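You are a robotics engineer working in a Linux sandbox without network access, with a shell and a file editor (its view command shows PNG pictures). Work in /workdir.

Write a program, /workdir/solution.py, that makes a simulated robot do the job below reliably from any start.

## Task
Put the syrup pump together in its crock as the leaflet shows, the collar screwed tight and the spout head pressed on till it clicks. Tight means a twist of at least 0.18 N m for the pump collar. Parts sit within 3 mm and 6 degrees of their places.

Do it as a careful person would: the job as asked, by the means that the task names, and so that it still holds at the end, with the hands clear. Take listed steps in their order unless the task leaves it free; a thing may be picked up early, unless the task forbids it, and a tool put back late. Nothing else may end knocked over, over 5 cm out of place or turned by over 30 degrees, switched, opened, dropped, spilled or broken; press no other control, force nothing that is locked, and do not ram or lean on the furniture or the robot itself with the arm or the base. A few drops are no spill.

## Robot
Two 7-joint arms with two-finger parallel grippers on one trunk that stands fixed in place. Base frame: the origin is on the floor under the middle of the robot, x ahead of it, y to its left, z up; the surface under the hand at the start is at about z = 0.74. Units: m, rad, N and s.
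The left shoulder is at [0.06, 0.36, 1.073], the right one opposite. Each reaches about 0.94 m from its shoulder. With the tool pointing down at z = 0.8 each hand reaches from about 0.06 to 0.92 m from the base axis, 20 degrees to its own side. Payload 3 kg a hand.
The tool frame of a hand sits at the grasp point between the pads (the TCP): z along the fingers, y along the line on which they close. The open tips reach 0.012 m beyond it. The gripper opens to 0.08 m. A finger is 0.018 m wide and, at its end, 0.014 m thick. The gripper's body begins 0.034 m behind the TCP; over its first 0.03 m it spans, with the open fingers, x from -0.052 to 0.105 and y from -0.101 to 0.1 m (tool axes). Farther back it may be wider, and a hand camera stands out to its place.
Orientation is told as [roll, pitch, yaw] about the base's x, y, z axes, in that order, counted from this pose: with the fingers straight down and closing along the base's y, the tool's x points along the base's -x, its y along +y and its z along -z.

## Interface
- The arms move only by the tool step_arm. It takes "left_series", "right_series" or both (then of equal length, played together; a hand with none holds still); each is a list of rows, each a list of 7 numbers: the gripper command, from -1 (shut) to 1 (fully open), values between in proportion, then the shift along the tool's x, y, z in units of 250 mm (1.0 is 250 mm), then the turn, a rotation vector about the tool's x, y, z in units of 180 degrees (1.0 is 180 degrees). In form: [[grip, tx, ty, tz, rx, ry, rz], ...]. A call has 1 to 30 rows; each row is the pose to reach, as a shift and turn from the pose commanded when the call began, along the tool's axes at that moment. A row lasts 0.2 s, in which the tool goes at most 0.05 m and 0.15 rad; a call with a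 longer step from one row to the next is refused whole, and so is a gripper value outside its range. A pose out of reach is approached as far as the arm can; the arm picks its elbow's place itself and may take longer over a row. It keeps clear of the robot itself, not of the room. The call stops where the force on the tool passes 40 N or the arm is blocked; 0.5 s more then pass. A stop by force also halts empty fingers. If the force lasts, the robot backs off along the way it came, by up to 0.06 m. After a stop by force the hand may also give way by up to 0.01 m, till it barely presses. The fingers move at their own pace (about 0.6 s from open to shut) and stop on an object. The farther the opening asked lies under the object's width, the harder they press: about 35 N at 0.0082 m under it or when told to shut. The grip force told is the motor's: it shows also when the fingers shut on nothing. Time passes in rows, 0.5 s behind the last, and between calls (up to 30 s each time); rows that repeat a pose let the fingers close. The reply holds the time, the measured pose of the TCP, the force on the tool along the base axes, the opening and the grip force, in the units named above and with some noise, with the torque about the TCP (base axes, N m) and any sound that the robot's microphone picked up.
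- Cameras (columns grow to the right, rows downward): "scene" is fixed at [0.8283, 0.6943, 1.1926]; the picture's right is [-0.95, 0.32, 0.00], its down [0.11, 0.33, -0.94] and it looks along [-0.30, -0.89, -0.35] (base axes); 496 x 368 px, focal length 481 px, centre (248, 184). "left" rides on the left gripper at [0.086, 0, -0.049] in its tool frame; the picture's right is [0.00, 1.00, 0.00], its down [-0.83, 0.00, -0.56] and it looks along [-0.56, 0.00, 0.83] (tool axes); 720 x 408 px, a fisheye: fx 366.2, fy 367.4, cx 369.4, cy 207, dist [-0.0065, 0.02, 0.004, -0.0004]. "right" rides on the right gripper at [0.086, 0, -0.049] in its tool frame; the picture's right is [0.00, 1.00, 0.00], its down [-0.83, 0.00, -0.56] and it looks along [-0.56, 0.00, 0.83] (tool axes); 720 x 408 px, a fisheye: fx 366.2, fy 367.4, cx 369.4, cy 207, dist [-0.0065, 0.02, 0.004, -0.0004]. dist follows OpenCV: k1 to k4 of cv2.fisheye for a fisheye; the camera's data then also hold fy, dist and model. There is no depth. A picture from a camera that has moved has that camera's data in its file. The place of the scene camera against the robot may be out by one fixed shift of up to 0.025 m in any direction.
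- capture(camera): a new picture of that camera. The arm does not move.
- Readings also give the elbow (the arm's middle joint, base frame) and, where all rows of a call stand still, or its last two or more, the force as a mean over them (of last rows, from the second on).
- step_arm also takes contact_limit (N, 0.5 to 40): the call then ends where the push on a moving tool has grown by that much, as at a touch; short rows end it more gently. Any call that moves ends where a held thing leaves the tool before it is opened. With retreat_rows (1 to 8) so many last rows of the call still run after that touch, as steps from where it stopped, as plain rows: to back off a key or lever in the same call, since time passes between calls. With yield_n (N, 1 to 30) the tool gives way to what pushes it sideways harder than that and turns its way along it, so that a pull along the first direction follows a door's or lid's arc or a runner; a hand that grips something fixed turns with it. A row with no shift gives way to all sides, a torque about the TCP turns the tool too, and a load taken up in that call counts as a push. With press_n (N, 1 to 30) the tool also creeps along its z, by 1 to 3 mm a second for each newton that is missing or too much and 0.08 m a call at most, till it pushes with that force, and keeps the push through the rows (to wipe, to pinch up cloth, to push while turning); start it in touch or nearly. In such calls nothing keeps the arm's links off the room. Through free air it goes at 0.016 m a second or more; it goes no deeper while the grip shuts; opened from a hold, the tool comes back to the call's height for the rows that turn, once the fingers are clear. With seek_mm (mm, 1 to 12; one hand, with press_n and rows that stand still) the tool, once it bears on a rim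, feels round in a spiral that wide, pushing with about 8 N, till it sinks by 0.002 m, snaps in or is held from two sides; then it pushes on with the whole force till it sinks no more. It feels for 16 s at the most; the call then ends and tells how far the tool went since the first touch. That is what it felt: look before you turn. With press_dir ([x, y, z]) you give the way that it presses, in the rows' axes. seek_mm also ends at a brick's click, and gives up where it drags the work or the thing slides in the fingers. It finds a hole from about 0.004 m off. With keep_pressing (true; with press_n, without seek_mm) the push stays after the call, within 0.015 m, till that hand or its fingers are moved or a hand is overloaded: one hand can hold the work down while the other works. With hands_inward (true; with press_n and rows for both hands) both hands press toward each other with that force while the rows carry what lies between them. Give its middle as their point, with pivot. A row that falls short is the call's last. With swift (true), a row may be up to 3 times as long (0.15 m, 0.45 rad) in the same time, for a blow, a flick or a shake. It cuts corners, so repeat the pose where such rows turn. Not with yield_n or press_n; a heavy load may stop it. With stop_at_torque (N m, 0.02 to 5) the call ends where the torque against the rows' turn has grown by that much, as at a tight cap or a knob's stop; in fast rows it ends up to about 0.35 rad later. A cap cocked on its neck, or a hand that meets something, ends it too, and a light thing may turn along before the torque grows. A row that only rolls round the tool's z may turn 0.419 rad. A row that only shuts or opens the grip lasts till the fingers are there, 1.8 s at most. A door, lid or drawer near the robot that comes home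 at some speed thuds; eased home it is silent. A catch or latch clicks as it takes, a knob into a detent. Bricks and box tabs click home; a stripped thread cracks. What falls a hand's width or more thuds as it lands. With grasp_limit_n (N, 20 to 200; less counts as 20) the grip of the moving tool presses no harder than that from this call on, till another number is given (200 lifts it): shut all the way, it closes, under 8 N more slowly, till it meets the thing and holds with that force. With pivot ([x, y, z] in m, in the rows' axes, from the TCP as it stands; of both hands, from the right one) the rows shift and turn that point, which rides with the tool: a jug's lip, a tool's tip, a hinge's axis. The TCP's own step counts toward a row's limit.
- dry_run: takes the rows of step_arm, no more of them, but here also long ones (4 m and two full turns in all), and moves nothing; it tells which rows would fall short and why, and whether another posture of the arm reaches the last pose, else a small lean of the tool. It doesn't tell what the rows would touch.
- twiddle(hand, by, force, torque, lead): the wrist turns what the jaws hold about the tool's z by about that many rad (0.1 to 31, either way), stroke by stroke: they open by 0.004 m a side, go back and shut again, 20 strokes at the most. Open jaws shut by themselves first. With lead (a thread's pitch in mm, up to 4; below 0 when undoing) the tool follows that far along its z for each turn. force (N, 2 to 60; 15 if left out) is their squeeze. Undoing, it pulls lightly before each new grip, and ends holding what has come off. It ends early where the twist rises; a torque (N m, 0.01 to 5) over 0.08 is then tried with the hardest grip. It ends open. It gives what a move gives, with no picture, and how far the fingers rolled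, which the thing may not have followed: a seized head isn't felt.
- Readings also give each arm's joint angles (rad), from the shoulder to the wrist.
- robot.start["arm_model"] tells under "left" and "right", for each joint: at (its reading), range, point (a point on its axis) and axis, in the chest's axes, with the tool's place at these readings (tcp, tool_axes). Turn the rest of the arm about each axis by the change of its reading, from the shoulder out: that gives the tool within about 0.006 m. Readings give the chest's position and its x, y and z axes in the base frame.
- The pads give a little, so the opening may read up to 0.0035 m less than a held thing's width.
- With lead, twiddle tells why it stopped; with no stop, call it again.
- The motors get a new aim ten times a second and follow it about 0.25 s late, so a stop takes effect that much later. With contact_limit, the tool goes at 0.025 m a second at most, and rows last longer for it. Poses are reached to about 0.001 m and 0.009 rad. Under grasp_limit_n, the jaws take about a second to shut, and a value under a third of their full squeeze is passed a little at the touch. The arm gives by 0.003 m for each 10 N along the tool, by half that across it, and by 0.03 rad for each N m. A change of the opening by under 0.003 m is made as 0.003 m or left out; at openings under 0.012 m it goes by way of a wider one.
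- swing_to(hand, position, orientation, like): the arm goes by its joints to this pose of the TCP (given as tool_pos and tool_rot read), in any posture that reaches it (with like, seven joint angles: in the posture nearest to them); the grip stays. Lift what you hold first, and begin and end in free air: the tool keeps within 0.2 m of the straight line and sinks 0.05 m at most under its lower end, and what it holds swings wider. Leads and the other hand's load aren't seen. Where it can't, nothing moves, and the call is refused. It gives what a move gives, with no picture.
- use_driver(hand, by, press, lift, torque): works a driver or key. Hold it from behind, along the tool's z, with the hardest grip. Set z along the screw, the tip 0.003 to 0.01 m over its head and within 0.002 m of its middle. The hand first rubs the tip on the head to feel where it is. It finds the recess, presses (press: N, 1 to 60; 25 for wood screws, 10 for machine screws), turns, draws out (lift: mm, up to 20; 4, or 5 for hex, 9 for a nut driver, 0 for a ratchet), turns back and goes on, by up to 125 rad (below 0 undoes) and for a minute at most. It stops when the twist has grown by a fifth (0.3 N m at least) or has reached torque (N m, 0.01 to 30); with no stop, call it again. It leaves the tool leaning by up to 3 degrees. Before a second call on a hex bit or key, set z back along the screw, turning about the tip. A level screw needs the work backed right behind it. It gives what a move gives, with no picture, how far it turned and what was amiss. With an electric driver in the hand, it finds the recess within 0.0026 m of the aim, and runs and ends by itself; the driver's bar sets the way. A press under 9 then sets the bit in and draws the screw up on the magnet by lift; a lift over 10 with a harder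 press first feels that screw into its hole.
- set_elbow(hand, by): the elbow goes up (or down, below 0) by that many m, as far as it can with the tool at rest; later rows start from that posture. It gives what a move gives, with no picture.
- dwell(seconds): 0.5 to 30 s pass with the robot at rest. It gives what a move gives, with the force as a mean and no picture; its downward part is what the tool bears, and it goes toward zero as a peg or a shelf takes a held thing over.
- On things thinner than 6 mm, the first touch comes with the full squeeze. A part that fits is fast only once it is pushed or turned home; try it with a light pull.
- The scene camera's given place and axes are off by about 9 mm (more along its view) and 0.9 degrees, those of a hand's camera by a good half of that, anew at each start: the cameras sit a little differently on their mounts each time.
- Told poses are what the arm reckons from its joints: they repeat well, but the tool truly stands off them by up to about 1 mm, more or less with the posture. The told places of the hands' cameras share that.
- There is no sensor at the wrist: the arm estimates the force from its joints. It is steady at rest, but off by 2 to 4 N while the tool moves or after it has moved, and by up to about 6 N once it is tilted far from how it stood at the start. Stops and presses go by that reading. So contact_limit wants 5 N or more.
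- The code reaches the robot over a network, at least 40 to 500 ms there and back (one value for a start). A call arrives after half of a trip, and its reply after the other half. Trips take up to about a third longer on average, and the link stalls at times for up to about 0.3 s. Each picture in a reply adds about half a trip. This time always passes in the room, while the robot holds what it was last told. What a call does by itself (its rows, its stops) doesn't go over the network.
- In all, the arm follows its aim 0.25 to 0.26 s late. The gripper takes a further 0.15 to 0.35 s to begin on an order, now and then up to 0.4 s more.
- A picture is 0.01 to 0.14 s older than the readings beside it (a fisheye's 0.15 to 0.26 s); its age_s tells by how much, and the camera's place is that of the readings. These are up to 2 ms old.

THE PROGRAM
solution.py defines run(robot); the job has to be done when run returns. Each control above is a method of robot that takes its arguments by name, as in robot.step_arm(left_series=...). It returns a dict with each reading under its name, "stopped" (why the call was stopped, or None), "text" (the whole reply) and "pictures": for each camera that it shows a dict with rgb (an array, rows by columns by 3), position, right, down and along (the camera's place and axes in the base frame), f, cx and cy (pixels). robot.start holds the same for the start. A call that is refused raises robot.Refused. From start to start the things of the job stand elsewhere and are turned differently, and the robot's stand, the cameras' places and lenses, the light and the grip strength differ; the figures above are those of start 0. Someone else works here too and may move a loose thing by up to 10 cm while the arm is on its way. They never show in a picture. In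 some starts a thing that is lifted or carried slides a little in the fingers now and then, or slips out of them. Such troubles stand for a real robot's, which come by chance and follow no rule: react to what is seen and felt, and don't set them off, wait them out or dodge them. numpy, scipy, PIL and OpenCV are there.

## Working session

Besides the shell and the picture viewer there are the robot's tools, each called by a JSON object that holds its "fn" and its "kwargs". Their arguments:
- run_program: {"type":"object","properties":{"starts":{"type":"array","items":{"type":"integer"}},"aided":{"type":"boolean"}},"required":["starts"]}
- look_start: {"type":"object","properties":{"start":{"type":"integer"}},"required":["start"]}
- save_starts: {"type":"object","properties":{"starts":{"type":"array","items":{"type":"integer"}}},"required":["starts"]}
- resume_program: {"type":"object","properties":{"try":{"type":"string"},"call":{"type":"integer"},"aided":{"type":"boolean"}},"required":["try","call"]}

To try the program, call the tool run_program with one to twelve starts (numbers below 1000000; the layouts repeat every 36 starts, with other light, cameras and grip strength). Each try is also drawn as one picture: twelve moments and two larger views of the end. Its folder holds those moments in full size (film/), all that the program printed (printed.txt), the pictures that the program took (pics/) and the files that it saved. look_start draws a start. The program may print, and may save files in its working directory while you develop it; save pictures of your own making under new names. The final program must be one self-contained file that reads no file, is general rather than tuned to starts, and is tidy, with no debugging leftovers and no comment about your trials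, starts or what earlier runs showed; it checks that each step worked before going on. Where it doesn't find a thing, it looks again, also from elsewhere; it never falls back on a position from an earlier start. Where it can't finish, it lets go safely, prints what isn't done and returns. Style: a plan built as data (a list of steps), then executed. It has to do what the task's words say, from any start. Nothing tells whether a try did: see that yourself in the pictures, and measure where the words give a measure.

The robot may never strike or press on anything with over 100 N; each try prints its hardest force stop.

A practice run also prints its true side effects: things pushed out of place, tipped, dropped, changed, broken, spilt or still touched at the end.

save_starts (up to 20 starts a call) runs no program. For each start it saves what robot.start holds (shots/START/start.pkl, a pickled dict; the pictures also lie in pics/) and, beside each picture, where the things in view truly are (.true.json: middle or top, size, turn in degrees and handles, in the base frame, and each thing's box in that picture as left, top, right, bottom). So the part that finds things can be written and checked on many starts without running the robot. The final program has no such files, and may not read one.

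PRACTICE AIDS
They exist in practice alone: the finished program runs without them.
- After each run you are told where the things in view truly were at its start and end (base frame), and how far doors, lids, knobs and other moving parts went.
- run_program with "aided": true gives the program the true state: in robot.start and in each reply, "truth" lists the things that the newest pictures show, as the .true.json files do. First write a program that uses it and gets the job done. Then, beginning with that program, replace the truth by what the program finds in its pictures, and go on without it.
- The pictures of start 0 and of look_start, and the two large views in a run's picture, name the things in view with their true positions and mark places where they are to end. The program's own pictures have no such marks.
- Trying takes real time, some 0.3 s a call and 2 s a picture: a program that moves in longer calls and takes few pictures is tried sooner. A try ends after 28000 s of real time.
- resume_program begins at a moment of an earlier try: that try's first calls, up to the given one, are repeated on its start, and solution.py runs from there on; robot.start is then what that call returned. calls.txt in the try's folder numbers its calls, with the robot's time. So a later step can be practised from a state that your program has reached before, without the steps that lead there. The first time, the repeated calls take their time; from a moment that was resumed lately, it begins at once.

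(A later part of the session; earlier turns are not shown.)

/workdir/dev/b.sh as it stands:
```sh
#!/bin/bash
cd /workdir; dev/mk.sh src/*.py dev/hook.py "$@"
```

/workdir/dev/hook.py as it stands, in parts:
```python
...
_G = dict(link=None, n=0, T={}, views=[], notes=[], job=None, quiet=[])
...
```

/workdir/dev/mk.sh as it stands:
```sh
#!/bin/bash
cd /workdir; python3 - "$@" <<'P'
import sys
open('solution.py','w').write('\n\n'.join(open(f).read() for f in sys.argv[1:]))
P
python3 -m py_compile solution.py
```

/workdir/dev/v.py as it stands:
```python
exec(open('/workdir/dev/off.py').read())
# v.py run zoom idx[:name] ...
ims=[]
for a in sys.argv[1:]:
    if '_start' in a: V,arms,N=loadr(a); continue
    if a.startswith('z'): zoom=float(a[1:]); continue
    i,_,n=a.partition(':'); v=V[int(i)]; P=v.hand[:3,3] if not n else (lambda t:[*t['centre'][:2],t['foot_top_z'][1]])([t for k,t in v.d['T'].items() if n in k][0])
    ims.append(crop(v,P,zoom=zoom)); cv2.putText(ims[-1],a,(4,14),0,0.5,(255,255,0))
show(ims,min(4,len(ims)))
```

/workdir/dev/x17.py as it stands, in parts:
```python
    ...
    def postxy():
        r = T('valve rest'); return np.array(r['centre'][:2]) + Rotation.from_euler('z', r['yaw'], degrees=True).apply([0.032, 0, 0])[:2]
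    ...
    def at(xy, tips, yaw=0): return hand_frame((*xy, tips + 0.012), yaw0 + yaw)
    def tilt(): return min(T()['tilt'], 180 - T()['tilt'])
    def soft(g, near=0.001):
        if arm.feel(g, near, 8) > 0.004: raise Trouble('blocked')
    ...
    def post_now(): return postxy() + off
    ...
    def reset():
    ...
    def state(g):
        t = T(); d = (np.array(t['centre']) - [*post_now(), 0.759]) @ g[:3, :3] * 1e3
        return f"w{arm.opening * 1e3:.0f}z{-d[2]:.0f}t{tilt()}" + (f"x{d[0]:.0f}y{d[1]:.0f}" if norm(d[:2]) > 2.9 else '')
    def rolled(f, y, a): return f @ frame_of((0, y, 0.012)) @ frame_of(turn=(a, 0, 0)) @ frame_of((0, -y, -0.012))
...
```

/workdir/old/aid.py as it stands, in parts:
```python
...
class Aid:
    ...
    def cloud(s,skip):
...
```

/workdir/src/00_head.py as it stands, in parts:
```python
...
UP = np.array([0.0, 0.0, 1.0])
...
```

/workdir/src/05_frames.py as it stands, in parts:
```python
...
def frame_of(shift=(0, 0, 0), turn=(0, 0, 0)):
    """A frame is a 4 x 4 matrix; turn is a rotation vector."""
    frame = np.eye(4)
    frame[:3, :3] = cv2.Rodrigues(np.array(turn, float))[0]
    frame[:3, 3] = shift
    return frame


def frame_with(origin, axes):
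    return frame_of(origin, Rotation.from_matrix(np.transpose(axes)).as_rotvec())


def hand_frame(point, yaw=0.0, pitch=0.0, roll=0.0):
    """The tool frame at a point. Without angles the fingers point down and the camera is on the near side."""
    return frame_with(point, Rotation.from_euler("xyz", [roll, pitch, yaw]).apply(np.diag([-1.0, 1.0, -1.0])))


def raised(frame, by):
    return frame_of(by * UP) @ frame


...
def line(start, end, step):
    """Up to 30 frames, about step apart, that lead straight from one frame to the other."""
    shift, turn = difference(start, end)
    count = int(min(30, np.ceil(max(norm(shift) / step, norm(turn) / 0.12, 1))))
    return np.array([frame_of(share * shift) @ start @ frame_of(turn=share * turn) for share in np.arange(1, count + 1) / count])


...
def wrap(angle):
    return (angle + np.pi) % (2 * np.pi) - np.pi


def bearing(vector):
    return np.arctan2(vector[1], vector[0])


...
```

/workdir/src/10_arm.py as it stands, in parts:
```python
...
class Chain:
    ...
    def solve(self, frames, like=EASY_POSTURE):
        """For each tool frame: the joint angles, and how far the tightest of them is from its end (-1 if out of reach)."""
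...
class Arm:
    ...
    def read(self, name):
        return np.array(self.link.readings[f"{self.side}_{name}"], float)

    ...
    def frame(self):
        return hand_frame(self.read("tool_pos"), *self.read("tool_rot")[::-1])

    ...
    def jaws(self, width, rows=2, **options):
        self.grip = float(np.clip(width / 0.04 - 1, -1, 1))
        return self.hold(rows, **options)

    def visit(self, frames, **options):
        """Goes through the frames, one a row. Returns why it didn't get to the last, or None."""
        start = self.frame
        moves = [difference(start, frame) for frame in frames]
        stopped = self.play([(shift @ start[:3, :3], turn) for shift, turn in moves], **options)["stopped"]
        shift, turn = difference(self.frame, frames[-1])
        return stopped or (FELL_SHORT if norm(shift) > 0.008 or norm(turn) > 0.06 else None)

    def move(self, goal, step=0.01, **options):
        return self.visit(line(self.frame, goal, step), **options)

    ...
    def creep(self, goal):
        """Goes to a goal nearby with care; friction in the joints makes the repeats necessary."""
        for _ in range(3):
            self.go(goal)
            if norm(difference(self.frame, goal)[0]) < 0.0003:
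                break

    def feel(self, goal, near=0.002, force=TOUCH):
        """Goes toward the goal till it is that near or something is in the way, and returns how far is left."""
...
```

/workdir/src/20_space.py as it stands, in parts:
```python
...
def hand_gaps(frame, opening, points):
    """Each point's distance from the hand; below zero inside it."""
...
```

```bash
cd /workdir; cat dev/x17.py; cat /tmp/v.py; cat runs/070_start12/res.txt | head -30; ls runs/070_start12; cat dev/lg.sh; df -h /workdir | tail -1
```

```text
def run(robot):
    link = Link(robot); _G['link'] = link; global note
    note = lambda *a, **k: None
    S = Scene(link); T = lambda n='neck seal': _G['T'][n]
    for a in sorted(S.arms, key=lambda arm: -abs(arm.frame[1, 3])): a.park()
    arm = S.arms[0]
    for p in ((0.55, -0.05, 1.1), (0.6, 0.25, 1.1)): S.look_from(arm, hand_frame(p, pitch=0.3)); arm.hold(1)
    def postxy():
        r = T('valve rest'); return np.array(r['centre'][:2]) + Rotation.from_euler('z', r['yaw'], degrees=True).apply([0.032, 0, 0])[:2]
    yaw0 = arm.facing(np.array(T()['centre'])); rng = np.random.default_rng(int(T()['centre'][0] * 1e3) + SEED)
    def at(xy, tips, yaw=0): return hand_frame((*xy, tips + 0.012), yaw0 + yaw)
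    def tilt(): return min(T()['tilt'], 180 - T()['tilt'])
    def soft(g, near=0.001):
        if arm.feel(g, near, 8) > 0.004: raise Trouble('blocked')
    arm.swing(at(postxy(), 0.85)); arm.jaws(0.058); arm.go(at(postxy(), 0.89)); arm.hold(1); soft(at(postxy(), 0.80)); soft(at(postxy(), 0.775))
    off = np.array(T()['centre'][:2]) - postxy()
    cand = postxy() + np.stack(np.meshgrid(*[np.arange(-0.3, 0.3, 0.01)] * 2), -1).reshape(-1, 2)
    cand = cand[norm(cand - arm.shoulder[:2], axis=1) < 0.68]
    cand = cand[Delaunay([t['centre'][:2] for t in _G['T'].values() if 0.735 < t['foot_top_z'][0] < 0.76]).find_simplex(cand) >= 0]
    room = np.min([norm(cand - t['centre'][:2], axis=1) - max(t['size'][:2]) / 2 - (0.115 if t['foot_top_z'][1] > 0.775 else 0.06) for n, t in _G['T'].items() if n != 'neck seal'], axis=0)
    spot = cand[(np.minimum(room, 0) - 0.03 * norm(cand - postxy(), axis=1)).argmax()]
    def side(spread=0.27): return wrap(2 * (np.radians(T('valve rest')['yaw']) - yaw0)) / 2 + rng.uniform(-spread, spread)
    def hop(g):
        arm.go(raised(arm.frame, 0.012), step=0.004); arm.go(raised(arm.frame, 0.93 - arm.frame[2, 3])); arm.go(raised(g, 0.93 - g[2, 3]), step=0.02); arm.go(raised(g, 0.02)); soft(g, 0.003)
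    def up(): return T()['foot_top_z'][0] > 0.748
    def lay():
        d = at(spot, 0.7425); hop(raised(d, 0.04)); s = '>'
        for k in range(2):
            left = arm.feel(d, 0.001, 8); s += f'L{left * 1e3:.0f}' if left > 0.003 else ''
            arm.jaws(0.02, 3); f = arm.frame; [arm.move(f @ frame_of((0, w * 0.015, 0)), step=0.004, contact_limit=8) for w in (1, -1, 0)]; arm.move(raised(f, 0.05), step=0.005); arm.hold(2)
            if not up(): break
            s += f'STUCK{tilt()}'
        return s + (f't{tilt()}' if tilt() > 2 else '')
    def post_now(): return postxy() + off
    def goto(g):
        arm.move(raised(arm.frame, max(0.785 - arm.frame[2, 3], 0)))
        if norm((g - arm.frame)[:2, 3]) > 0.03: hop(raised(g, 0.015))
        else: arm.go(raised(g, 0.785 - g[2, 3]) if g[2, 3] < 0.785 else g)
    def reset():
        s = ''
        for k in range(40):
          try:
            arm.hold(1); t = T(); post = post_now(); d = np.array(t['centre'][:2]) - post; rel = np.array(t['centre']) - arm.frame[:3, 3]
            near = t['centre'][2] > 0.762 and norm(rel) < 0.05
            if tilt() < 3 and norm(d) < 0.003 and t['centre'][2] < 0.7605: arm.jaws(0.058, 3); return s, True
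            if near and 0.012 < arm.opening < 0.026 and tilt() < 20:
                for z in (0.771, 0.7665): arm.creep(frame_of((*(post - T()['centre'][:2]), z - T()['centre'][2])) @ arm.frame)
                for w in (0.03, 0.036, 0.041, 0.05): arm.jaws(w, 3)
                s += 'p'
            elif near and (0.002 < arm.opening < 0.026 or t['centre'][2] > 0.775): s += ('' if tilt() < 40 else f't{tilt()}') + lay()
            elif 0.026 < arm.opening < 0.04:
                for w in (0.0385, 0.042, 0.05): arm.jaws(w, 2)
            elif norm(d) < 0.028 and tilt() < 50:
                a = np.radians(tilt()); arm.jaws(0.058, 3); arm.move(raised(arm.frame, 0.80 - arm.frame[2, 3])); arm.jaws(0.02, 3)
                g = at(t['centre'][:2] - unit(d) * 0.0183 * np.cos(a), max(0.7615, t['centre'][2] + 0.0183 * np.sin(a) - 0.0025), wrap(2 * (bearing(d) + np.pi / 2 - yaw0)) / 2)
                arm.move(raised(g, 0.02)); soft(g); arm.jaws(0, 4); arm.move(raised(g, 0.02), step=0.003); s += ' W'
            elif tilt() < 3 and not up() and norm(d) > 0.045 and t['centre'][2] > 0.74:
                g = at(T()['centre'][:2], 0.7405, wrap(2 * (bearing(d) - yaw0)) / 2 * (norm(d) < 0.08)); arm.jaws(0.058, 3); hop(g); arm.creep(g); arm.jaws(0, 4); s += 'g'; hop(at(post, 0.78, side()))
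            else: return s + f' lost d{norm(d) * 1e3:.0f} t{tilt()}', False
          except (Trouble, robot.Refused) as e:
            s += '!'; arm.move(raised(arm.frame, 0.01))
        return s + ' gave up', False
    def state(g):
        t = T(); d = (np.array(t['centre']) - [*post_now(), 0.759]) @ g[:3, :3] * 1e3
        return f"w{arm.opening * 1e3:.0f}z{-d[2]:.0f}t{tilt()}" + (f"x{d[0]:.0f}y{d[1]:.0f}" if norm(d[:2]) > 2.9 else '')
    def rolled(f, y, a): return f @ frame_of((0, y, 0.012)) @ frame_of(turn=(a, 0, 0)) @ frame_of((0, -y, -0.012))
    for n in range(COUNT):
        if _G['n'] > MOST: break
        name = rng.choice(list(V)); tips, pre, inward, top, rows, push = V[name]; off = np.array(T()['centre'][:2]) - postxy()
        g = at(post_now() + rng.uniform(-0.0005, 0.0005, 2), 0.756, side()); r0 = np.array(T('valve rest')['centre']); way = rng.choice([-1, 1])
        def pt(y, z): return raised(g @ frame_of((0, way * y / 1e3, 0)), z / 1e3)
        try: goto(g); soft(pt(4, tips + 1)); arm.creep(pt(4, tips))
        except Trouble: continue
        s = f'{name} {way:+d} {(arm.frame - g)[2, 3] * 1e3:.1f}'; y = 8.6 + pre
        stops = arm.visit([*line(arm.frame, pt(y, tips), 0.002), *[pt(y + inward * k / rows, tips + (top - tips) * k / rows) for k in range(1, rows + 1)], *[pt(y + inward + push * k / 3, top) for k in (1, 2, 3)]]) or ''
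        s += ' ' + state(g)[3:]; arm.move(pt(y, top + 2), step=0.003); arm.move(pt(y - 4, 30), step=0.005); s += ' ' + state(g)[3:]
        moved = norm(T('valve rest')['centre'] - r0) * 1e3; s += f' r{moved:.0f}' + (' F' if stops else '')
        if stops: open('stops.txt', 'a').write(name + stops + '\n')
        k, go = reset()
        open('res.txt', 'a').write(s + ' |' + k + '\n')
        if not go: break
    print(n + 1, k)
V = dict(A=(-1.5, 2.5, 4, 6.5, 2, 6), B=(-1.5, 2.5, 4, 6.5, 5, 6), C=(-3, 2.5, 7, 6.5, 3, 4), D=(0, 2.5, 6, 6.5, 2, 5)); SEED = 8; COUNT = 40; MOST = 450
B +1 -1.7 z0t0 z0t0 r2 |
A -1 -0.9 z0t0 z0t0 r7 |
A +1 -2.0 z2t7 z2t7 r7 | W>gp
D +1 -0.2 z-0t0 z-0t0 r6 |
A -1 -0.7 z0t0x-1y-3 z0t0x-1y-3 r3 | W
B +1 -1.8 z-0t0 z-0t0 r3 |
C -1 -3.8 z1t13x1y-5 z1t13x1y-5 r5 | W>gp W>gp
A -1 -1.1 z2t7 z2t7 r7 | W>gp
D +1 0.1 z-0t0 z-0t0 r3 |
B -1 -1.2 z0t0x-1y-3 z0t0x-1y-3 r2 | W W W
B -1 -1.2 z0t0 z0t0 r2 |
A -1 -2.0 z2t8x0y-4 z2t8x0y-4 r6 | W>gp W>gp W>gp W>gp W>gp
calls.txt
film
film.png
pics
printed.txt
res.txt
solution.py
trace.txt
#!/bin/bash
# lg.sh run from to [trace]
f=/workdir/runs/$1/${4:-log}.txt; awk -F'[][|]' -v a=$2 -v b=$3 '$2>=a && $2<=b' $f | sed 's/stopped in row/r/; s/ hand): the/)/; s/; the comm[a-z ]*//; s/, / /g; s/\.0\b//g' | cut -c1-230
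/dev/vda        252G  3.3G   78G   5% /
```

```bash
cd /workdir; cat src/30_view.py src/40_shape.py
```

```text
# ---------------------------------------------------------------- pictures


def sample(image, pixels):
    """The image's values at pixels of any array shape; zero outside it."""
    flat = pixels.reshape(-1, 2).astype(np.float32)
    padded = np.pad(flat, ((0, -len(flat) % 256 or 256), (0, 0))).reshape(-1, 256, 2)
    values = cv2.remap(image, padded, None, cv2.INTER_LINEAR)
    return values.reshape(-1, *image.shape[2:])[:len(flat)].reshape(pixels.shape[:-1] + image.shape[2:])


def slopes_of(image):
    return np.array([cv2.Sobel(image, cv2.CV_32F, k, 1 - k, scale=1 / 8) for k in (1, 0)])


def doubled(normals):
    """The cosine and sine of twice each normal's angle, which are the same for either side of an edge."""
    return np.stack([normals[..., 0] ** 2 - normals[..., 1] ** 2, 2 * normals[..., 0] * normals[..., 1]], -1)


def edges_of(image, faint):
    """At each pixel of a colour image the edge's strength (0 to 1) times its doubled normal."""
    slopes = np.moveaxis(slopes_of(image), 0, -1)
    return doubled(slopes).sum(2) / ((slopes ** 2).sum((2, 3)) + faint ** 2)[..., None]


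class View:
    """A picture of a hand's fisheye camera."""

    def __init__(self, picture, arm):
        self.arm = arm
        self.hand = arm.frame
        self.told = frame_with(picture["position"], [picture[axis] for axis in ("right", "down", "along")])
        self.focal = np.array([picture["f"], picture["fy"]])
        self.middle = np.array([picture["cx"], picture["cy"]])
        self.bend = [*picture["dist"][::-1], 1.0]
        self.rgb = picture["rgb"]
        self.open = np.zeros(self.rgb.shape[:2], np.uint8)
        self.open[4:-4, 4:-4] = 1
        for box in hand_boxes(arm.opening)[len(HAND_BOXES):]:
            corners = np.stack(np.meshgrid(*[np.linspace(low - 0.001, high + 0.001, 3) for low, high in box]), -1)
            self.cover(carry(self.hand, corners.reshape(-1, 3)))

    @property
    def frame(self):
        return self.told @ self.arm.mount

    def lens(self, points):
        """Pixels of points given in the camera's frame."""
        across = np.hypot(points[..., 0], points[..., 1]) + 1e-12
        angle = np.arctan2(across, points[..., 2])
        return points[..., :2] * (angle * np.polyval(self.bend, angle ** 2) / across)[..., None] * self.focal + self.middle

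    def project(self, points):
        return self.lens(carry(inv(self.frame), points))

    def cover(self, points):
        """Marks the hull of these points as hidden."""
        cv2.fillConvexPoly(self.open, cv2.convexHull(self.project(points).round().astype(np.int32)), 0)

    def without(self, bodies):
        """The same view with these bodies hidden."""
        rest = copy(self)
        rest.open = self.open.copy()
        for body in bodies:
            rest.cover(body.surface())
        rest.open = cv2.erode(rest.open, None, iterations=2)
        return rest

    def shows(self, pixels):
        return sample(self.open, pixels) > 0

    @cached_property
    def smooth(self):
        return cv2.GaussianBlur(self.rgb.astype(np.float32), (0, 0), 0.7)

    @cached_property
    def grain(self):
        """The colour gradient, per pixel, that noise alone makes."""
        return float(np.percentile(norm(np.gradient(self.smooth, axis=1), axis=2), 50)) + 0.3

    @cached_property
    def edges(self):
        return edges_of(self.smooth, 4 * self.grain) * self.open[..., None]

    @cached_property
    def colours(self):
        """Hue, saturation and value, with the table as white."""
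        pale = self.smooth[::4, ::4].reshape(-1, 3)
        pale = pale[pale.min(1) >= min(0.7, np.percentile(pale.min(1) / (pale.max(1) + 1), 80)) * pale.max(1)]
        pale = pale[pale[:, 1] >= np.median(pale[:, 1])] + 1
        white = np.median(pale / pale[:, 1:2], axis=0) * np.median(pale[:, 1])
        return cv2.cvtColor(self.smooth / white, cv2.COLOR_RGB2HSV)


class Patch:
    """A square of the table, cut into cells."""

    def __init__(self, middle, half, cell):
        self.cell, self.count = cell, 6 * int(np.ceil(half / cell / 3))
        fine = (np.arange(self.count) - (self.count - 1) / 2) * cell
        self.points, self.coarse = (
            np.stack([*np.meshgrid(middle[0] + steps, middle[1] + steps), np.full((len(steps),) * 2, TABLE_Z)], -1)
            for steps in (fine, fine.reshape(-1, 6).mean(1)))

    def seen_in(self, view, image, height):
        """The image as it falls on the cells at this height over the table, and which cells the view shows."""
        pixels = cv2.resize(view.project(self.coarse + height * UP).astype(np.float32), (self.count,) * 2)
        return cv2.remap(image, pixels, None, cv2.INTER_LINEAR), cv2.remap(view.open, pixels, None, cv2.INTER_NEAREST)
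# ---------------------------------------------------------------- shapes and their outlines


def circle(count):
    angles = np.linspace(0, 2 * np.pi, count, endpoint=False)
    return np.column_stack([np.cos(angles), np.sin(angles), 0 * angles])


class Lathe:
    """A round solid. Its profile lists (radius, height) in mm, from the bottom up the outside and down the inside.

    Only the corners listed in creases show as lines on the solid; the others show where they bound it.
    """

    def __init__(self, *profile, creases=(), seat=np.eye(4)):
        self.profile = np.array(profile, float) / 1000
        self.creases, self.seat = creases, seat

    @cached_property
    def surface(self):
        rings = []
        for start, end in zip(self.profile, self.profile[1:]):
            for radius, height in np.linspace(start, end, int(norm(end - start) / 0.005) + 2):
                rings.append(radius * circle(int(2 * np.pi * radius / 0.005) + 4) + height * UP)
        return np.vstack(rings)

    def hides(self, points, eye):
        """Whether the solid lies between the points and the eye, all in its own frame."""
        rays = unit(eye - points)
        slope = np.where(np.abs(rays[:, 2:]) < 1e-4, 1e-4, rays[:, 2:])
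        (radius, height), (widen, rise) = self.profile[:-1].T, np.diff(self.profile, axis=0).T
        start, pace = (height - points[:, 2:]) / slope, rise / slope
        first = points[:, None, :2] + start[..., None] * rays[:, None, :2]
        drift = pace[..., None] * rays[:, None, :2]
        a = (drift ** 2).sum(2) - widen ** 2 + 1e-15
        b = (first * drift).sum(2) - radius * widen
        c = (first ** 2).sum(2) - radius ** 2
        root = np.sqrt(np.maximum(b * b - a * c, 0))
        shares = np.stack([-b - root, -b + root]) / a
        return ((root > 0) & (shares >= 0) & (shares <= 1) & (start + shares * pace > 0.0007)).any((0, 2))

    def outline(self, eye, spacing):
        """Points and tangents of the rims, and of the lines where the sides turn away from the eye."""
        points, tangents = [], []
        sides = np.diff(self.profile, axis=0)
        for k, (radius, height) in enumerate(self.profile[:-1]):
            if radius > 0:
                outward = circle(int(np.clip(2 * np.pi * radius / spacing, 16, 120)))
                facing = [rise * (outward @ eye - radius) > widen * (eye[2] - height) for widen, rise in sides[[k - 1, k]]]
                outward = outward[(facing[0] != facing[1]) | (k in self.creases)]
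                points.append(radius * outward + height * UP)
                tangents.append(np.cross(UP, outward))
        for (r0, z0), (r1, z1) in zip(self.profile, self.profile[1:]):
            cosine = (r0 + (r1 - r0) * (eye[2] - z0) / (z1 - z0)) / (np.hypot(*eye[:2]) + 1e-9) if z1 > z0 else 2
            if abs(cosine) < 1:
                count = int(np.clip(round(np.hypot(r1 - r0, z1 - z0) / spacing), 1, 30))
                shares = (np.arange(count)[:, None] + 0.5) / count
                for angle in np.arctan2(eye[1], eye[0]) + np.array([-1, 1]) * np.arccos(cosine):
                    low, high = (np.array([r * np.cos(angle), r * np.sin(angle), z]) for r, z in ((r0, z0), (r1, z1)))
                    points.append(low + shares * (high - low))
                    tangents.append(np.tile(unit(high - low), (count, 1)))
        return np.vstack(points or [np.zeros((0, 3))]), np.vstack(tangents or [np.zeros((0, 3))])


class Sphere(Lathe):
    def __init__(self, radius):
        super().__init__(*[(radius * np.sin(angle), radius - radius * np.cos(angle)) for angle in np.linspace(0, np.pi, 9)])
        self.radius = radius / 1000

    def outline(self, eye, spacing):
        toward = unit(eye - self.radius * UP)
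        outward = Rotation.align_vectors(toward, UP)[0].apply(circle(24))
        return self.radius * (UP + outward), np.cross(toward, outward)


class Box:
    """A solid that only has to be avoided, told by points all over its top and on that top's rim."""
    seat = np.eye(4)

    def __init__(self, back, front, half, height):
        along, across = np.meshgrid(np.linspace(back, front, int((front - back) / 0.004)), np.linspace(-half, half, int(half / 0.002)))
        top = np.dstack([along, across, np.full_like(along, height)])
        self.rim, self.surface = np.vstack([top[0, ::2], top[-1, ::2], top[::2, 0], top[::2, -1]]), top.reshape(-1, 3)


@dataclass
class Body:
    """A thing made of solids, and its frame, whose origin is the middle of its foot."""
    solids: tuple
    frame: np.ndarray

    @property
    def foot(self):
        return self.frame[:3, 3]

    @property
    def top(self):
        return carry(self.frame, self.solids[0].profile[:, 1].max() * UP)

    @property
    def middle(self):
        return (self.foot + self.top) / 2

    @property
    def tilt(self):
        return np.arccos(np.clip(self.frame[2, 2], -1, 1))

    def at(self, frame):
        return Body(self.solids, frame)

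    def moved(self, shift=(0, 0, 0), turn=(0, 0, 0)):
        """The body, turned about its middle and shifted, both in base axes."""
        return self.at(frame_of(self.middle + shift, turn) @ frame_of(-self.middle) @ self.frame)

    def joined(self, other):
        """This body with the other one fixed to it."""
        added = [copy(solid) for solid in other.solids]
        for solid in added:
            solid.seat = inv(self.frame) @ other.frame @ solid.seat
        return Body((*self.solids, *added), self.frame)

    def surface(self):
        return np.vstack([carry(self.frame @ solid.seat, solid.surface) for solid in self.solids])

    def hides(self, points, eye):
        hidden = np.zeros(len(points), bool)
        for solid in self.solids:
            inward = inv(self.frame @ solid.seat)
            hidden |= solid.hides(carry(inward, points), carry(inward, eye))
        return hidden

    def contour(self, eye, spacing):
        """Points and tangents of the outline for this eye, hidden or not, in the body's frame."""
        points, tangents = [], []
        for solid in self.solids:
            own = solid.outline(carry(inv(self.frame @ solid.seat), eye), spacing)
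            points.append(carry(solid.seat, own[0]))
            tangents.append(own[1] @ solid.seat[:3, :3].T)
        return np.vstack(points), np.vstack(tangents)

    def outline(self, view, others=()):
        """The visible outline: points in the body's frame, their pixels, and the normals there in the picture."""
        eye = view.frame[:3, 3]
        points, tangents = self.contour(eye, 3 * norm(eye - self.foot) / view.focal[0])
        placed = carry(self.frame, points)
        pixels = view.project(placed)
        along = unit(view.project(carry(self.frame, points + 1e-4 * tangents)) - pixels)
        seen = view.shows(pixels)
        for body in (self, *others):
            seen[seen] = ~body.hides(placed[seen], eye)
        return points[seen], pixels[seen], along[seen, ::-1] * [1, -1]


def edge_match(view, pixels, normals, blur=0.0):
    """How well the picture has edges (0 to 1) at these pixels across these normals."""
    edges = cv2.GaussianBlur(view.edges, (0, 0), blur) if blur else view.edges
    return (sample(edges, pixels) * doubled(normals)).sum(-1)


def nearest_edges(view, pixels, normals, reach):
    """How far along each normal the best edge within reach lies, in pixels, and how clear it is (0 to 1)."""
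    steps = np.arange(-reach - 1, reach + 1.1, 0.5)
    sideways = normals[:, None, None, ::-1] * [-1, 1] * np.array([-1, 0, 1])[:, None]
    colours = sample(view.smooth, pixels[:, None, None] + steps[:, None, None] * normals[:, None, None] + sideways).mean(2)
    slope = norm(colours[:, 2:] - colours[:, :-2], axis=2)
    before, here, after = slope[:, :-2], slope[:, 1:-1], slope[:, 2:]
    clear = here ** 2 / (here ** 2 + (4 * view.grain) ** 2) * ((here >= before) & (here > after))
    best = (clear * np.sqrt(here) / (1 + 2 * (steps[2:-2] / reach) ** 2)).argmax(1)
    pick = np.arange(len(pixels)), best
    bend = np.minimum(before[pick] - 2 * here[pick] + after[pick], -1e-6)
    return steps[2:-2][best] + np.clip(0.25 * (before[pick] - after[pick]) / bend, -0.5, 0.5), clear[pick]


def fit_edges(views, arrange, spread, reaches, others=()):
    """Finds the numbers for which the outline lies on the pictures' edges.

    arrange(numbers) returns the body and may also set a camera's mount; spread tells how far from zero each number
    is likely to be. Returns the body and the share of its outline that has an edge.
    """
    numbers, share = np.zeros(len(spread)), 0.0
    for reach in reaches:
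        body = arrange(numbers * spread)
        marks, weights = [], []
        for view in views:
            points, pixels, normals = body.outline(view, others)
            offsets, clear = nearest_edges(view, pixels, normals, reach)
            marks.append((view, points, pixels + offsets[:, None] * normals, normals))
            weights.append(clear)
        weights = np.concatenate(weights)
        if len(weights) < 8:
            return body, 0.0

        def misses(trial):
            frame = arrange(trial * spread).frame
            return np.concatenate([((view.project(carry(frame, points)) - found) * normals).sum(1) for view, points, found, normals in marks])

        miss = misses(numbers)
        slopes = np.column_stack([(misses(numbers + 1e-3 * one) - miss) * 1e3 for one in np.eye(len(spread))])
        change = np.zeros(len(spread))
        for scale in np.geomspace(reach, max(reach / 5, 0.4), 6):
            trust = weights / (1 + ((miss + slopes @ change) / scale) ** 2) ** 2
            change = -np.linalg.solve(slopes.T * trust @ slopes + np.eye(len(spread)), slopes.T * trust @ miss + numbers)
        numbers = numbers + change
        share = float(np.mean(weights * (np.abs(miss + slopes @ change) < 1.0)))
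    return arrange(numbers * spread), share


def slide_to_edges(views, body, ways, within, others=()):
    """Tries shifts of the body along these ways, up to within m, and returns it at the one that suits the edges best."""
    pixel = min(norm(view.frame[:3, 3] - body.foot) / view.focal[0] for view in views)
    step = max(pixel, within / 16)
    steps = np.arange(-within, within + step / 2, step)
    shifts = np.stack(np.meshgrid(*[steps] * len(ways)), -1).reshape(-1, len(ways))
    total = np.zeros(len(shifts))
    for view in views:
        points, pixels, normals = body.outline(view, others)
        placed = carry(body.frame, points)
        moves = np.stack([(view.project(placed + 1e-3 * way) - pixels) * 1e3 for way in ways])
        total += edge_match(view, pixels + np.tensordot(shifts, moves, 1), normals, 0.5 * step / pixel).sum(1)
    return body.moved(shifts[total.argmax()] @ ways)
```

```bash
cd /workdir; python3 - <<'P'
s=open('dev/x17.py').read()
head=s[:s.index("    def rolled(")]
tail='''    def cloud():
        P = []
        for n, t in _G['T'].items():
            if n in ('neck seal', 'valve rest') or not 0.735 < t['foot_top_z'][0] < 0.76: continue
            g = np.stack(np.meshgrid(*[np.linspace(-h / 2, h / 2, int(h / 0.006) + 2) for h in t['size']]), -1).reshape(-1, 3)
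            P.append(Rotation.from_euler('z', t['yaw'], degrees=True).apply(g) + t['centre'])
        return np.vstack(P)
    for n in range(COUNT):
        if _G['n'] > MOST: break
        name = rng.choice(list(V)); mode, rho, gape, path = V[name]; off = np.array(T()['centre'][:2]) - postxy(); rho = np.radians(rho)
        post = np.array([*(post_now() + rng.uniform(-0.0005, 0.0005, 2)), 0.756 + rng.uniform(-0.0005, 0.0005)]); r0 = np.array(T('valve rest')['centre']); y0 = T('valve rest')['yaw']; pts = cloud()
        for _ in range(40):
            rel = rng.choice([-90, 90, 180]) + rng.uniform(-15, 15); a = np.radians(y0 + rel); u = np.array([np.cos(a), np.sin(a), 0]); z = -UP * np.cos(rho) + u * np.sin(rho); nn = u * np.cos(rho) + UP * np.sin(rho); w = rng.choice([-1, 1])
            axes = (np.cross(w * nn, z), w * nn, z) if mode == 'roll' else (w * nn, np.cross(z, w * nn), z)
            edge = (0, -w * gape / 2, 0.012) if mode == 'roll' else (w * 0.009, 0, 0.012)
            def pt(r, h): return frame_with(post - u * r / 1e3 + UP * h / 1e3, axes) @ frame_of(np.negative(edge))
            if arm.chain.solve(np.array([pt(*path[0]), raised(pt(*path[0]), 0.1)]))[1].min() > 0.25 and hand_gaps(pt(*path[0]), gape, pts).min() > 0.008 and abs(wrap(bearing(-pt(0, 0)[:3, 0]) - yaw0)) < 1.7: break
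        else: continue
        try:
            arm.go(raised(arm.frame, 0.012), step=0.004); arm.go(raised(arm.frame, 0.93 - arm.frame[2, 3]), step=0.02); arm.grip = gape / 0.04 - 1
            g = pt(*path[0]); arm.go(raised(g, 0.93 - g[2, 3]), step=0.02); arm.go(raised(g, 0.03)); soft(g); arm.creep(g)
        except Trouble as e: open('res.txt', 'a').write(f'{name} skip {e}\\n'); continue
        s = f'{name} {w:+d} {rel:.0f} {(arm.frame - g)[2, 3] * 1e3 + (post[2] - 0.756) * 1e3:.1f}'
        rows = [pt(*(np.array(p[:2]) + (np.array(q[:2]) - p[:2]) * k / q[2])) for p, q in zip([(*path[0], 0)] + list(path[1:]), path[1:]) for k in range(1, q[2] + 1)]
        stops = arm.visit(rows) or ''
        flat = hand_frame(post, a + np.pi / 2)
        s += ' ' + state(flat)[2 + (arm.opening > 0.0095):]; r, h = path[-1][:2]
        arm.visit([*line(arm.frame, pt(r + 10, h), 0.003), *line(pt(r + 10, h), pt(r + 10, 50), 0.008)]); s += ' ' + state(flat)[2 + (arm.opening > 0.0095):]
        moved = norm(T('valve rest')['centre'] - r0) * 1e3; s += f" r{moved:.0f}a{T('valve rest')['yaw'] - y0:.0f}" + (' F' if stops else '')
        if stops: open('stops.txt', 'a').write(name + stops + '\\n')
        t = T(); d = np.array(t['centre'][:2]) - post_now()
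        if tilt() > 2 or norm(d) > 0.003:
            arm.go(raised(arm.frame, 0.93 - arm.frame[2, 3]), step=0.02); arm.grip = 0.07 / 0.04 - 1
            g = at(post_now(), 0.7565, wrap(2 * (a + np.pi / 2 - yaw0)) / 2); arm.go(raised(g, 0.93 - g[2, 3]), step=0.02); arm.go(raised(g, 0.02))
            if tilt() < 11 and norm(d) < 0.008 and arm.feel(g, 0.001, 8) < 0.003: arm.jaws(0.05, 2); arm.jaws(0.041, 3); arm.jaws(0.058, 3); s += ' c'
            arm.go(raised(g, 0.03))
        k, go = reset()
        open('res.txt', 'a').write(s + ' |' + k + '\\n')
        if not go: break
    print(n + 1, k)
'''
open('dev/x18.py','w').write(head+tail)
P
cat > /tmp/v.py <<'P'
V = dict(R20=('roll', 20, 0.058, [(25, -1.5), (18, -1.5, 4), (15.5, 6.5, 4), (11.5, 6.5, 2)]),
         P25=('pitch', 25, 0.0, [(25, -1.5), (18, -1.5, 4), (15.5, 6.5, 4), (11.5, 6.5, 2)]),
         P45=('pitch', 45, 0.0, [(25, -1.5), (18, -1.5, 4), (15, 6.5, 4), (10.5, 6.5, 2)])); SEED = 9; COUNT = 22; MOST = 420
P
dev/b.sh dev/x18.py /tmp/v.py
```

```text
(no output)
```

{"fn": "run_program", "kwargs": {"starts": [12,30], "aided": true}}

```text
start 12: the program ran to its end; ended at 1088 s after 598 calls; force stops 0; side effects: none; picture: runs/071_start12/film.png
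truly, at the start (base frame, m): neck seal middle [0.728, 0.192, 0.759], turned -137.0 degrees; pump barrel middle [0.873, 0.232, 0.796], turned -58.0 degrees; valve ball middle [0.504, 0.158, 0.748], turned 0.0 degrees; pump spring middle [0.599, 0.229, 0.765], turned 91.0 degrees; pump plunger middle [0.593, 0.095, 0.779], turned 145.0 degrees; portion ring middle [0.539, 0.108, 0.747], turned 120.0 degrees; pump collar middle [0.528, -0.1, 0.752], turned 102.0 degrees; spout head middle [0.578, -0.154, 0.755], turned 135.0 degrees; syrup pump leaflet middle [0.741, -0.224, 0.873], turned -140.0 degrees; syrup crock middle [0.636, 0.0, 0.809], turned -135.0 degrees; valve rest middle [0.752, 0.214, 0.75], turned -137.0 degrees
truly, at the end (base frame, m): neck seal middle [0.73, 0.177, 0.759], turned -15.0 degrees; pump barrel middle [0.903, 0.299, 0.759], turned -27.0 degrees; valve ball middle [0.504, 0.158, 0.748], turned 0.0 degrees; pump spring middle [0.599, 0.229, 0.765], turned 91.0 degrees; pump plunger middle [0.593, 0.095, 0.779], turned 145.0 degrees; portion ring middle [0.539, 0.108, 0.747], turned 120.0 degrees; pump collar middle [0.528, -0.1, 0.752], turned 102.0 degrees; spout head middle [0.578, -0.154, 0.755], turned 135.0 degrees; valve rest middle [0.758, 0.194, 0.75], turned -151.0 degrees; drying block middle [0.807, 0.132, 0.765], turned -134.0 degrees; syrup crock middle [0.636, 0.0, 0.809], turned -135.0 degrees; hopper seal middle [0.972, 0.395, 0.747], turned -135.0 degrees; card holder middle [0.887, 0.477, 0.751], turned -135.0 degrees; orange granola card middle [0.872, 0.493, 0.771], turned -135.0 degrees; syrup pump leaflet middle [0.741, -0.224, 0.873], turned -140.0 degrees; hopper lid middle [1.085, 0.341, 0.754], turned -135.0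 degrees
17  W>gp W>gp W>gp W>gp W>gp W>gp W W>gp W

start 30: the program ran to its end; ended at 921 s after 483 calls; force stops 0; side effects: none; picture: runs/071_start30/film.png
truly, at the start (base frame, m): neck seal middle [0.71, 0.212, 0.759], turned -112.0 degrees; pump barrel middle [0.904, 0.172, 0.796], turned 108.0 degrees; valve ball middle [0.575, 0.216, 0.748], turned -39.0 degrees; pump spring middle [0.525, 0.09, 0.765], turned 117.0 degrees; pump plunger middle [0.824, 0.364, 0.779], turned -17.0 degrees; portion ring middle [0.627, 0.165, 0.747], turned 151.0 degrees; pump collar middle [0.524, -0.137, 0.752], turned -167.0 degrees; spout head middle [0.535, -0.015, 0.755], turned -163.0 degrees; syrup crock middle [0.672, 0.035, 0.809], turned -135.0 degrees; valve rest middle [0.722, 0.242, 0.75], turned -112.0 degrees; syrup pump leaflet middle [0.865, -0.174, 0.873], turned -121.0 degrees
truly, at the end (base frame, m): neck seal middle [0.724, 0.21, 0.759], turned 132.0 degrees; pump barrel middle [0.904, 0.172, 0.796], turned 108.0 degrees; valve ball middle [0.561, 0.215, 0.748], turned -47.0 degrees; pump spring middle [0.525, 0.09, 0.765], turned 117.0 degrees; pump plunger middle [0.824, 0.364, 0.779], turned -17.0 degrees; portion ring middle [0.627, 0.165, 0.747], turned 151.0 degrees; pump collar middle [0.524, -0.137, 0.752], turned -167.0 degrees; spout head middle [0.535, -0.015, 0.755], turned -163.0 degrees; valve rest middle [0.732, 0.24, 0.75], turned -104.0 degrees; drying block middle [0.835, 0.149, 0.765], turned -121.0 degrees; syrup crock middle [0.672, 0.035, 0.809], turned -135.0 degrees; hopper seal middle [1.007, 0.43, 0.747], turned -135.0 degrees; syrup pump leaflet middle [0.865, -0.174, 0.873], turned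 -121.0 degrees; hopper lid middle [1.12, 0.376, 0.754], turned -135.0 degrees
3  W>gp W>gp W>gp W>gp
```

```bash
cd /workdir; cat runs/071_start12/res.txt; echo; cat runs/071_start30/res.txt
```

```text
R20 +1 170 0.2 z-0t0 z-0t0 r3a0 |
R20 +1 89 0.0 z0t0 z-0t0 r2a2 |
R20 -1 76 -0.2 z0t0 z0t0x-2y-3 r0a0 c |
P25 -1 80 0.7 z0t0 z0t0 r1a1 |
P25 -1 90 0.0 z-0t0 z1t12x1y3 r3a2 | W>gp W>gp
P25 -1 79 -0.5 z-0t0 z-0t0 r3a3 |
P25 -1 77 -0.7 z0t0 z0t0 r4a3 |
P45 skip blocked
P25 -1 85 -0.5 z0t0 z0t0 r4a4 |
P25 -1 84 -0.1 z1t13 z1t13 r7a0 | W>gp W>gp W>gp W>gp W>gp W>gp W W>gp W

P25 -1 83 -0.1 z-0t1 z2t8x-0y3 r4a3 c | W>!!!!!!!!!!!!!!!!!!!!!gp
R20 +1 96 -0.8 z1t12x1y-5 z1t21x1y-8 r3a3 | W>gp W>gp W>gp W>gp
```

```bash
cd /workdir; python3 - <<'P'
s=open('dev/x18.py').read()
a=s.index("        rows = [pt(*(np.array"); b=s.index("        moved = norm(T(")
s=s[:a]+'''        flat = hand_frame(post, a + np.pi / 2); stops = ''; st = lambda: state(flat)[2 + (arm.opening > 0.0095):]
        for p, q in zip(path, path[1:]):
            stops += arm.visit([pt(*(np.array(p[:2]) + (np.array(q[:2]) - p[:2]) * k / q[2])) for k in range(1, q[2] + 1)]) or ''
            s += f" {st()}f{arm.read('wrist_force')[2]:.0f}"
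        r, h = path[-1][:2]; arm.visit([*line(arm.frame, pt(r, 12), 0.003), *line(pt(r, 12), pt(r, 50), 0.008)]); s += ' ' + st()
'''+s[b:]
a=s.index("        t = T(); d = np.array(t['centre'][:2]) - post_now()\n        if tilt() > 2"); b=s.index("        k, go = reset()")
s=s[:a]+'''        if tilt() > 2 or norm(np.array(T()['centre'][:2]) - post_now()) > 0.004:
            arm.go(raised(arm.frame, 0.93 - arm.frame[2, 3]), step=0.02); arm.grip = 0.07 / 0.04 - 1
            g = at(post_now(), 0.79, wrap(2 * (a + np.pi / 2 - yaw0)) / 2); arm.go(raised(g, 0.93 - g[2, 3]), step=0.02); arm.go(g)
'''+s[b:]
s=s.replace("if tilt() < 3 and norm(d) < 0.003 and t['centre'][2] < 0.7605","if tilt() < 2 and norm(d) < 0.004 and t['centre'][2] < 0.7595")
s=s.replace("            elif norm(d) < 0.028 and tilt() < 50:","""            elif tilt() < 11 and norm(d) < 0.009 and t['centre'][2] > 0.7595 and not s.endswith('ccc'):
                g = at(post, 0.7575, wrap(2 * (bearing(d) + np.pi / 2 - yaw0) + rng.uniform(-0.8, 0.8)) / 2); arm.jaws(0.064, 3); arm.move(raised(arm.frame, 0.79 - arm.frame[2, 3])); arm.move(raised(g, 0.015)); s += 'c'
                if arm.feel(g, 0.001, 8) < 0.003: arm.jaws(0.05, 2); arm.jaws(0.041, 3); arm.jaws(0.058, 3)
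            elif norm(d) < 0.028 and tilt() < 50:""")
s=s.replace("arm.go(raised(arm.frame, 0.012), step=0.004); arm.go(raised(arm.frame, 0.93 - arm.frame[2, 3]), step=0.02); arm.grip = gape","arm.go(raised(arm.frame, 0.93 - arm.frame[2, 3]), step=0.02); arm.grip = gape")
open('dev/x19.py','w').write(s)
P
cat > /tmp/v.py <<'P'
V = dict(D12=('pitch', 12, 0.0, [(12, 11), (12, 6.2, 4), (19, 4.7, 5)]),
         D25=('pitch', 25, 0.0, [(12, 13), (12, 8.2, 4), (19, 4.9, 5)]),
         D0=('pitch', 0, 0.0, [(13, 9), (13, 4.6, 4), (20, 4.6, 5)])); SEED = 10; COUNT = 30; MOST = 350
P
dev/b.sh dev/x19.py /tmp/v.py
```

```text
(no output)
```

{"fn": "run_program", "kwargs": {"starts": [12,30], "aided": true}}

```text
start 12: the program ran to its end; ended at 732 s after 412 calls; force stops 0; side effects: none; picture: runs/072_start12/film.png
truly, at the start (base frame, m): neck seal middle [0.728, 0.192, 0.759], turned -137.0 degrees; pump barrel middle [0.873, 0.232, 0.796], turned -58.0 degrees; valve ball middle [0.504, 0.158, 0.748], turned 0.0 degrees; pump spring middle [0.599, 0.229, 0.765], turned 91.0 degrees; pump plunger middle [0.593, 0.095, 0.779], turned 145.0 degrees; portion ring middle [0.539, 0.108, 0.747], turned 120.0 degrees; pump collar middle [0.528, -0.1, 0.752], turned 102.0 degrees; spout head middle [0.578, -0.154, 0.755], turned 135.0 degrees; syrup pump leaflet middle [0.741, -0.224, 0.873], turned -140.0 degrees; syrup crock middle [0.636, 0.0, 0.809], turned -135.0 degrees; valve rest middle [0.752, 0.214, 0.75], turned -137.0 degrees
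truly, at the end (base frame, m): neck seal middle [0.728, 0.177, 0.759], turned 30.0 degrees; pump barrel middle [0.873, 0.232, 0.796], turned -58.0 degrees; valve ball middle [0.504, 0.158, 0.748], turned 0.0 degrees; pump spring middle [0.599, 0.229, 0.765], turned 91.0 degrees; pump plunger middle [0.593, 0.095, 0.779], turned 145.0 degrees; portion ring middle [0.539, 0.108, 0.747], turned 120.0 degrees; pump collar middle [0.528, -0.1, 0.752], turned 102.0 degrees; spout head middle [0.578, -0.154, 0.755], turned 135.0 degrees; valve rest middle [0.748, 0.201, 0.75], turned -130.0 degrees; drying block middle [0.795, 0.131, 0.765], turned -135.0 degrees; syrup crock middle [0.636, 0.0, 0.809], turned -135.0 degrees; hopper seal middle [0.972, 0.395, 0.747], turned -135.0 degrees; card holder middle [0.887, 0.477, 0.751], turned -135.0 degrees; hopper lid middle [1.085, 0.341, 0.754], turned -135.0 degrees; syrup pump leaflet middle [0.741, -0.224, 0.873], turned -140.0 degrees; wheel housing middle [1.037, 0.46, 0.77], turned -135.0 degrees
9  W>gpccc W>L5gpc

start 30: the program ran to its end; ended at 686 s after 361 calls; force stops 0; side effects: none; picture: runs/072_start30/film.png
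truly, at the start (base frame, m): neck seal middle [0.71, 0.212, 0.759], turned -112.0 degrees; pump barrel middle [0.904, 0.172, 0.796], turned 108.0 degrees; valve ball middle [0.575, 0.216, 0.748], turned -39.0 degrees; pump spring middle [0.525, 0.09, 0.765], turned 117.0 degrees; pump plunger middle [0.824, 0.364, 0.779], turned -17.0 degrees; portion ring middle [0.627, 0.165, 0.747], turned 151.0 degrees; pump collar middle [0.524, -0.137, 0.752], turned -167.0 degrees; spout head middle [0.535, -0.015, 0.755], turned -163.0 degrees; syrup crock middle [0.672, 0.035, 0.809], turned -135.0 degrees; valve rest middle [0.722, 0.242, 0.75], turned -112.0 degrees; syrup pump leaflet middle [0.865, -0.174, 0.873], turned -121.0 degrees
truly, at the end (base frame, m): neck seal middle [0.724, 0.197, 0.759], turned -164.0 degrees; pump barrel middle [0.904, 0.172, 0.796], turned 108.0 degrees; valve ball middle [0.555, 0.229, 0.748], turned -48.0 degrees; pump spring middle [0.525, 0.09, 0.765], turned 117.0 degrees; pump plunger middle [0.824, 0.364, 0.779], turned -17.0 degrees; portion ring middle [0.627, 0.165, 0.747], turned 151.0 degrees; pump collar middle [0.524, -0.137, 0.752], turned -167.0 degrees; spout head middle [0.535, -0.015, 0.755], turned -163.0 degrees; valve rest middle [0.734, 0.228, 0.75], turned -109.0 degrees; drying block middle [0.835, 0.149, 0.765], turned -121.0 degrees; syrup crock middle [0.672, 0.035, 0.809], turned -135.0 degrees; hopper seal middle [1.007, 0.43, 0.747], turned -135.0 degrees; card holder middle [0.923, 0.513, 0.751], turned -135.0 degrees; syrup pump leaflet middle [0.865, -0.174, 0.873], turned -121.0 degrees; hopper lid middle [1.12, 0.376, 0.754], turned -135.0 degrees; wheel housing middle [1.072, 0.495, 0.77],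 turned -135.0 degrees
8
```

```bash
cd /workdir; for d in runs/072*; do cat $d/res.txt; echo; done
```

```text
D25 -1 77 -0.2 z-0t0f0 z0t0f-1 z0t0 r0a0 |
D12 +1 -79 -0.1 z-0t1f3 z5t16f5 z-0t0 r2a1 |
D0 +1 195 -0.4 z-0t0f2 z-0t1f4 z-0t0 r5a0 |
D25 -1 79 -0.2 z-0t0f0 z-1t29x-2y10f-1 z-1t29x-2y10 r1a0 | W>gpcc
D25 -1 77 0.2 z1t2f3 z-1t29x-1y10f-1 z-1t29x-1y10 r1a1 | W>gp W>gpc
D12 -1 90 0.5 z-0t1f3 z4t12f4 z-0t0 r3a-2 |
D0 -1 91 -0.4 z-0t0f1 z0t0f4 z0t0 r4a-1 |
D25 -1 84 0.2 z5t18f-0 z1t14f0 z1t14 r1a1 | W>gpccc W>L5gpc

D0 +1 -79 -0.4 z-0t0f6 z-0t1f10 z0t0 r6a0 |
D25 +1 -89 0.3 z6t22x-1y3f1 z-1t29x2y6f2 z-1t29x2y6 r2a-1 | W>gp W>gp
D0 +1 -80 0.9 z0t1f5 z0t1f9 z0t0 r6a1 |
D25 -1 92 0.4 z7t23f3 z-1t29x-1y8f1 z-1t29x-1y8 r1a1 | W>!!!!!!!!!!!gpc
D0 +1 192 0.4 z-0t0f3 z0t0f10 z0t0 r5a-1 |
D0 +1 175 -0.4 z-0t0f5 z1t2f8 z-0t0 r7a0 |
D12 +1 -78 0.2 z4t12f3 z5t16f10 z-0t0 r4a2 |
```

```bash
cd /workdir; python3 - <<'P'
s=open('dev/x19.py').read()
s=s.replace("rng.uniform(-0.0005, 0.0005, 2)), 0.756 +","rng.uniform(-0.0012, 0.0012, 2)), 0.756 +")
s=s.replace("rng.choice([-90, 90, 180]) + rng.uniform(-15, 15)","rng.uniform(65, 295)")
s=s.replace("arm.go(raised(g, 0.03)); soft(g); arm.creep(g)","arm.go(raised(g, 0.03)); soft(g); arm.creep(g)")
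open('dev/x19.py','w').write(s)
P
cat > /tmp/v.py <<'P'
def _p(rho, depth, drag=7):
    t = np.tan(np.radians(rho)); h = 5.7 + 8.4 * t - depth
    return ('pitch', rho, 0.0, [(12, h + depth + 4), (12, h, 4), (12 + drag, h - drag * t, 5)])
V = dict(A1=_p(25, 1), A2=_p(25, 2.2), A3=_p(25, 3.4), B2=_p(30, 2.2)); SEED = 11; COUNT = 30; MOST = 420
P
dev/b.sh dev/x19.py /tmp/v.py
```

```text
(no output)
```

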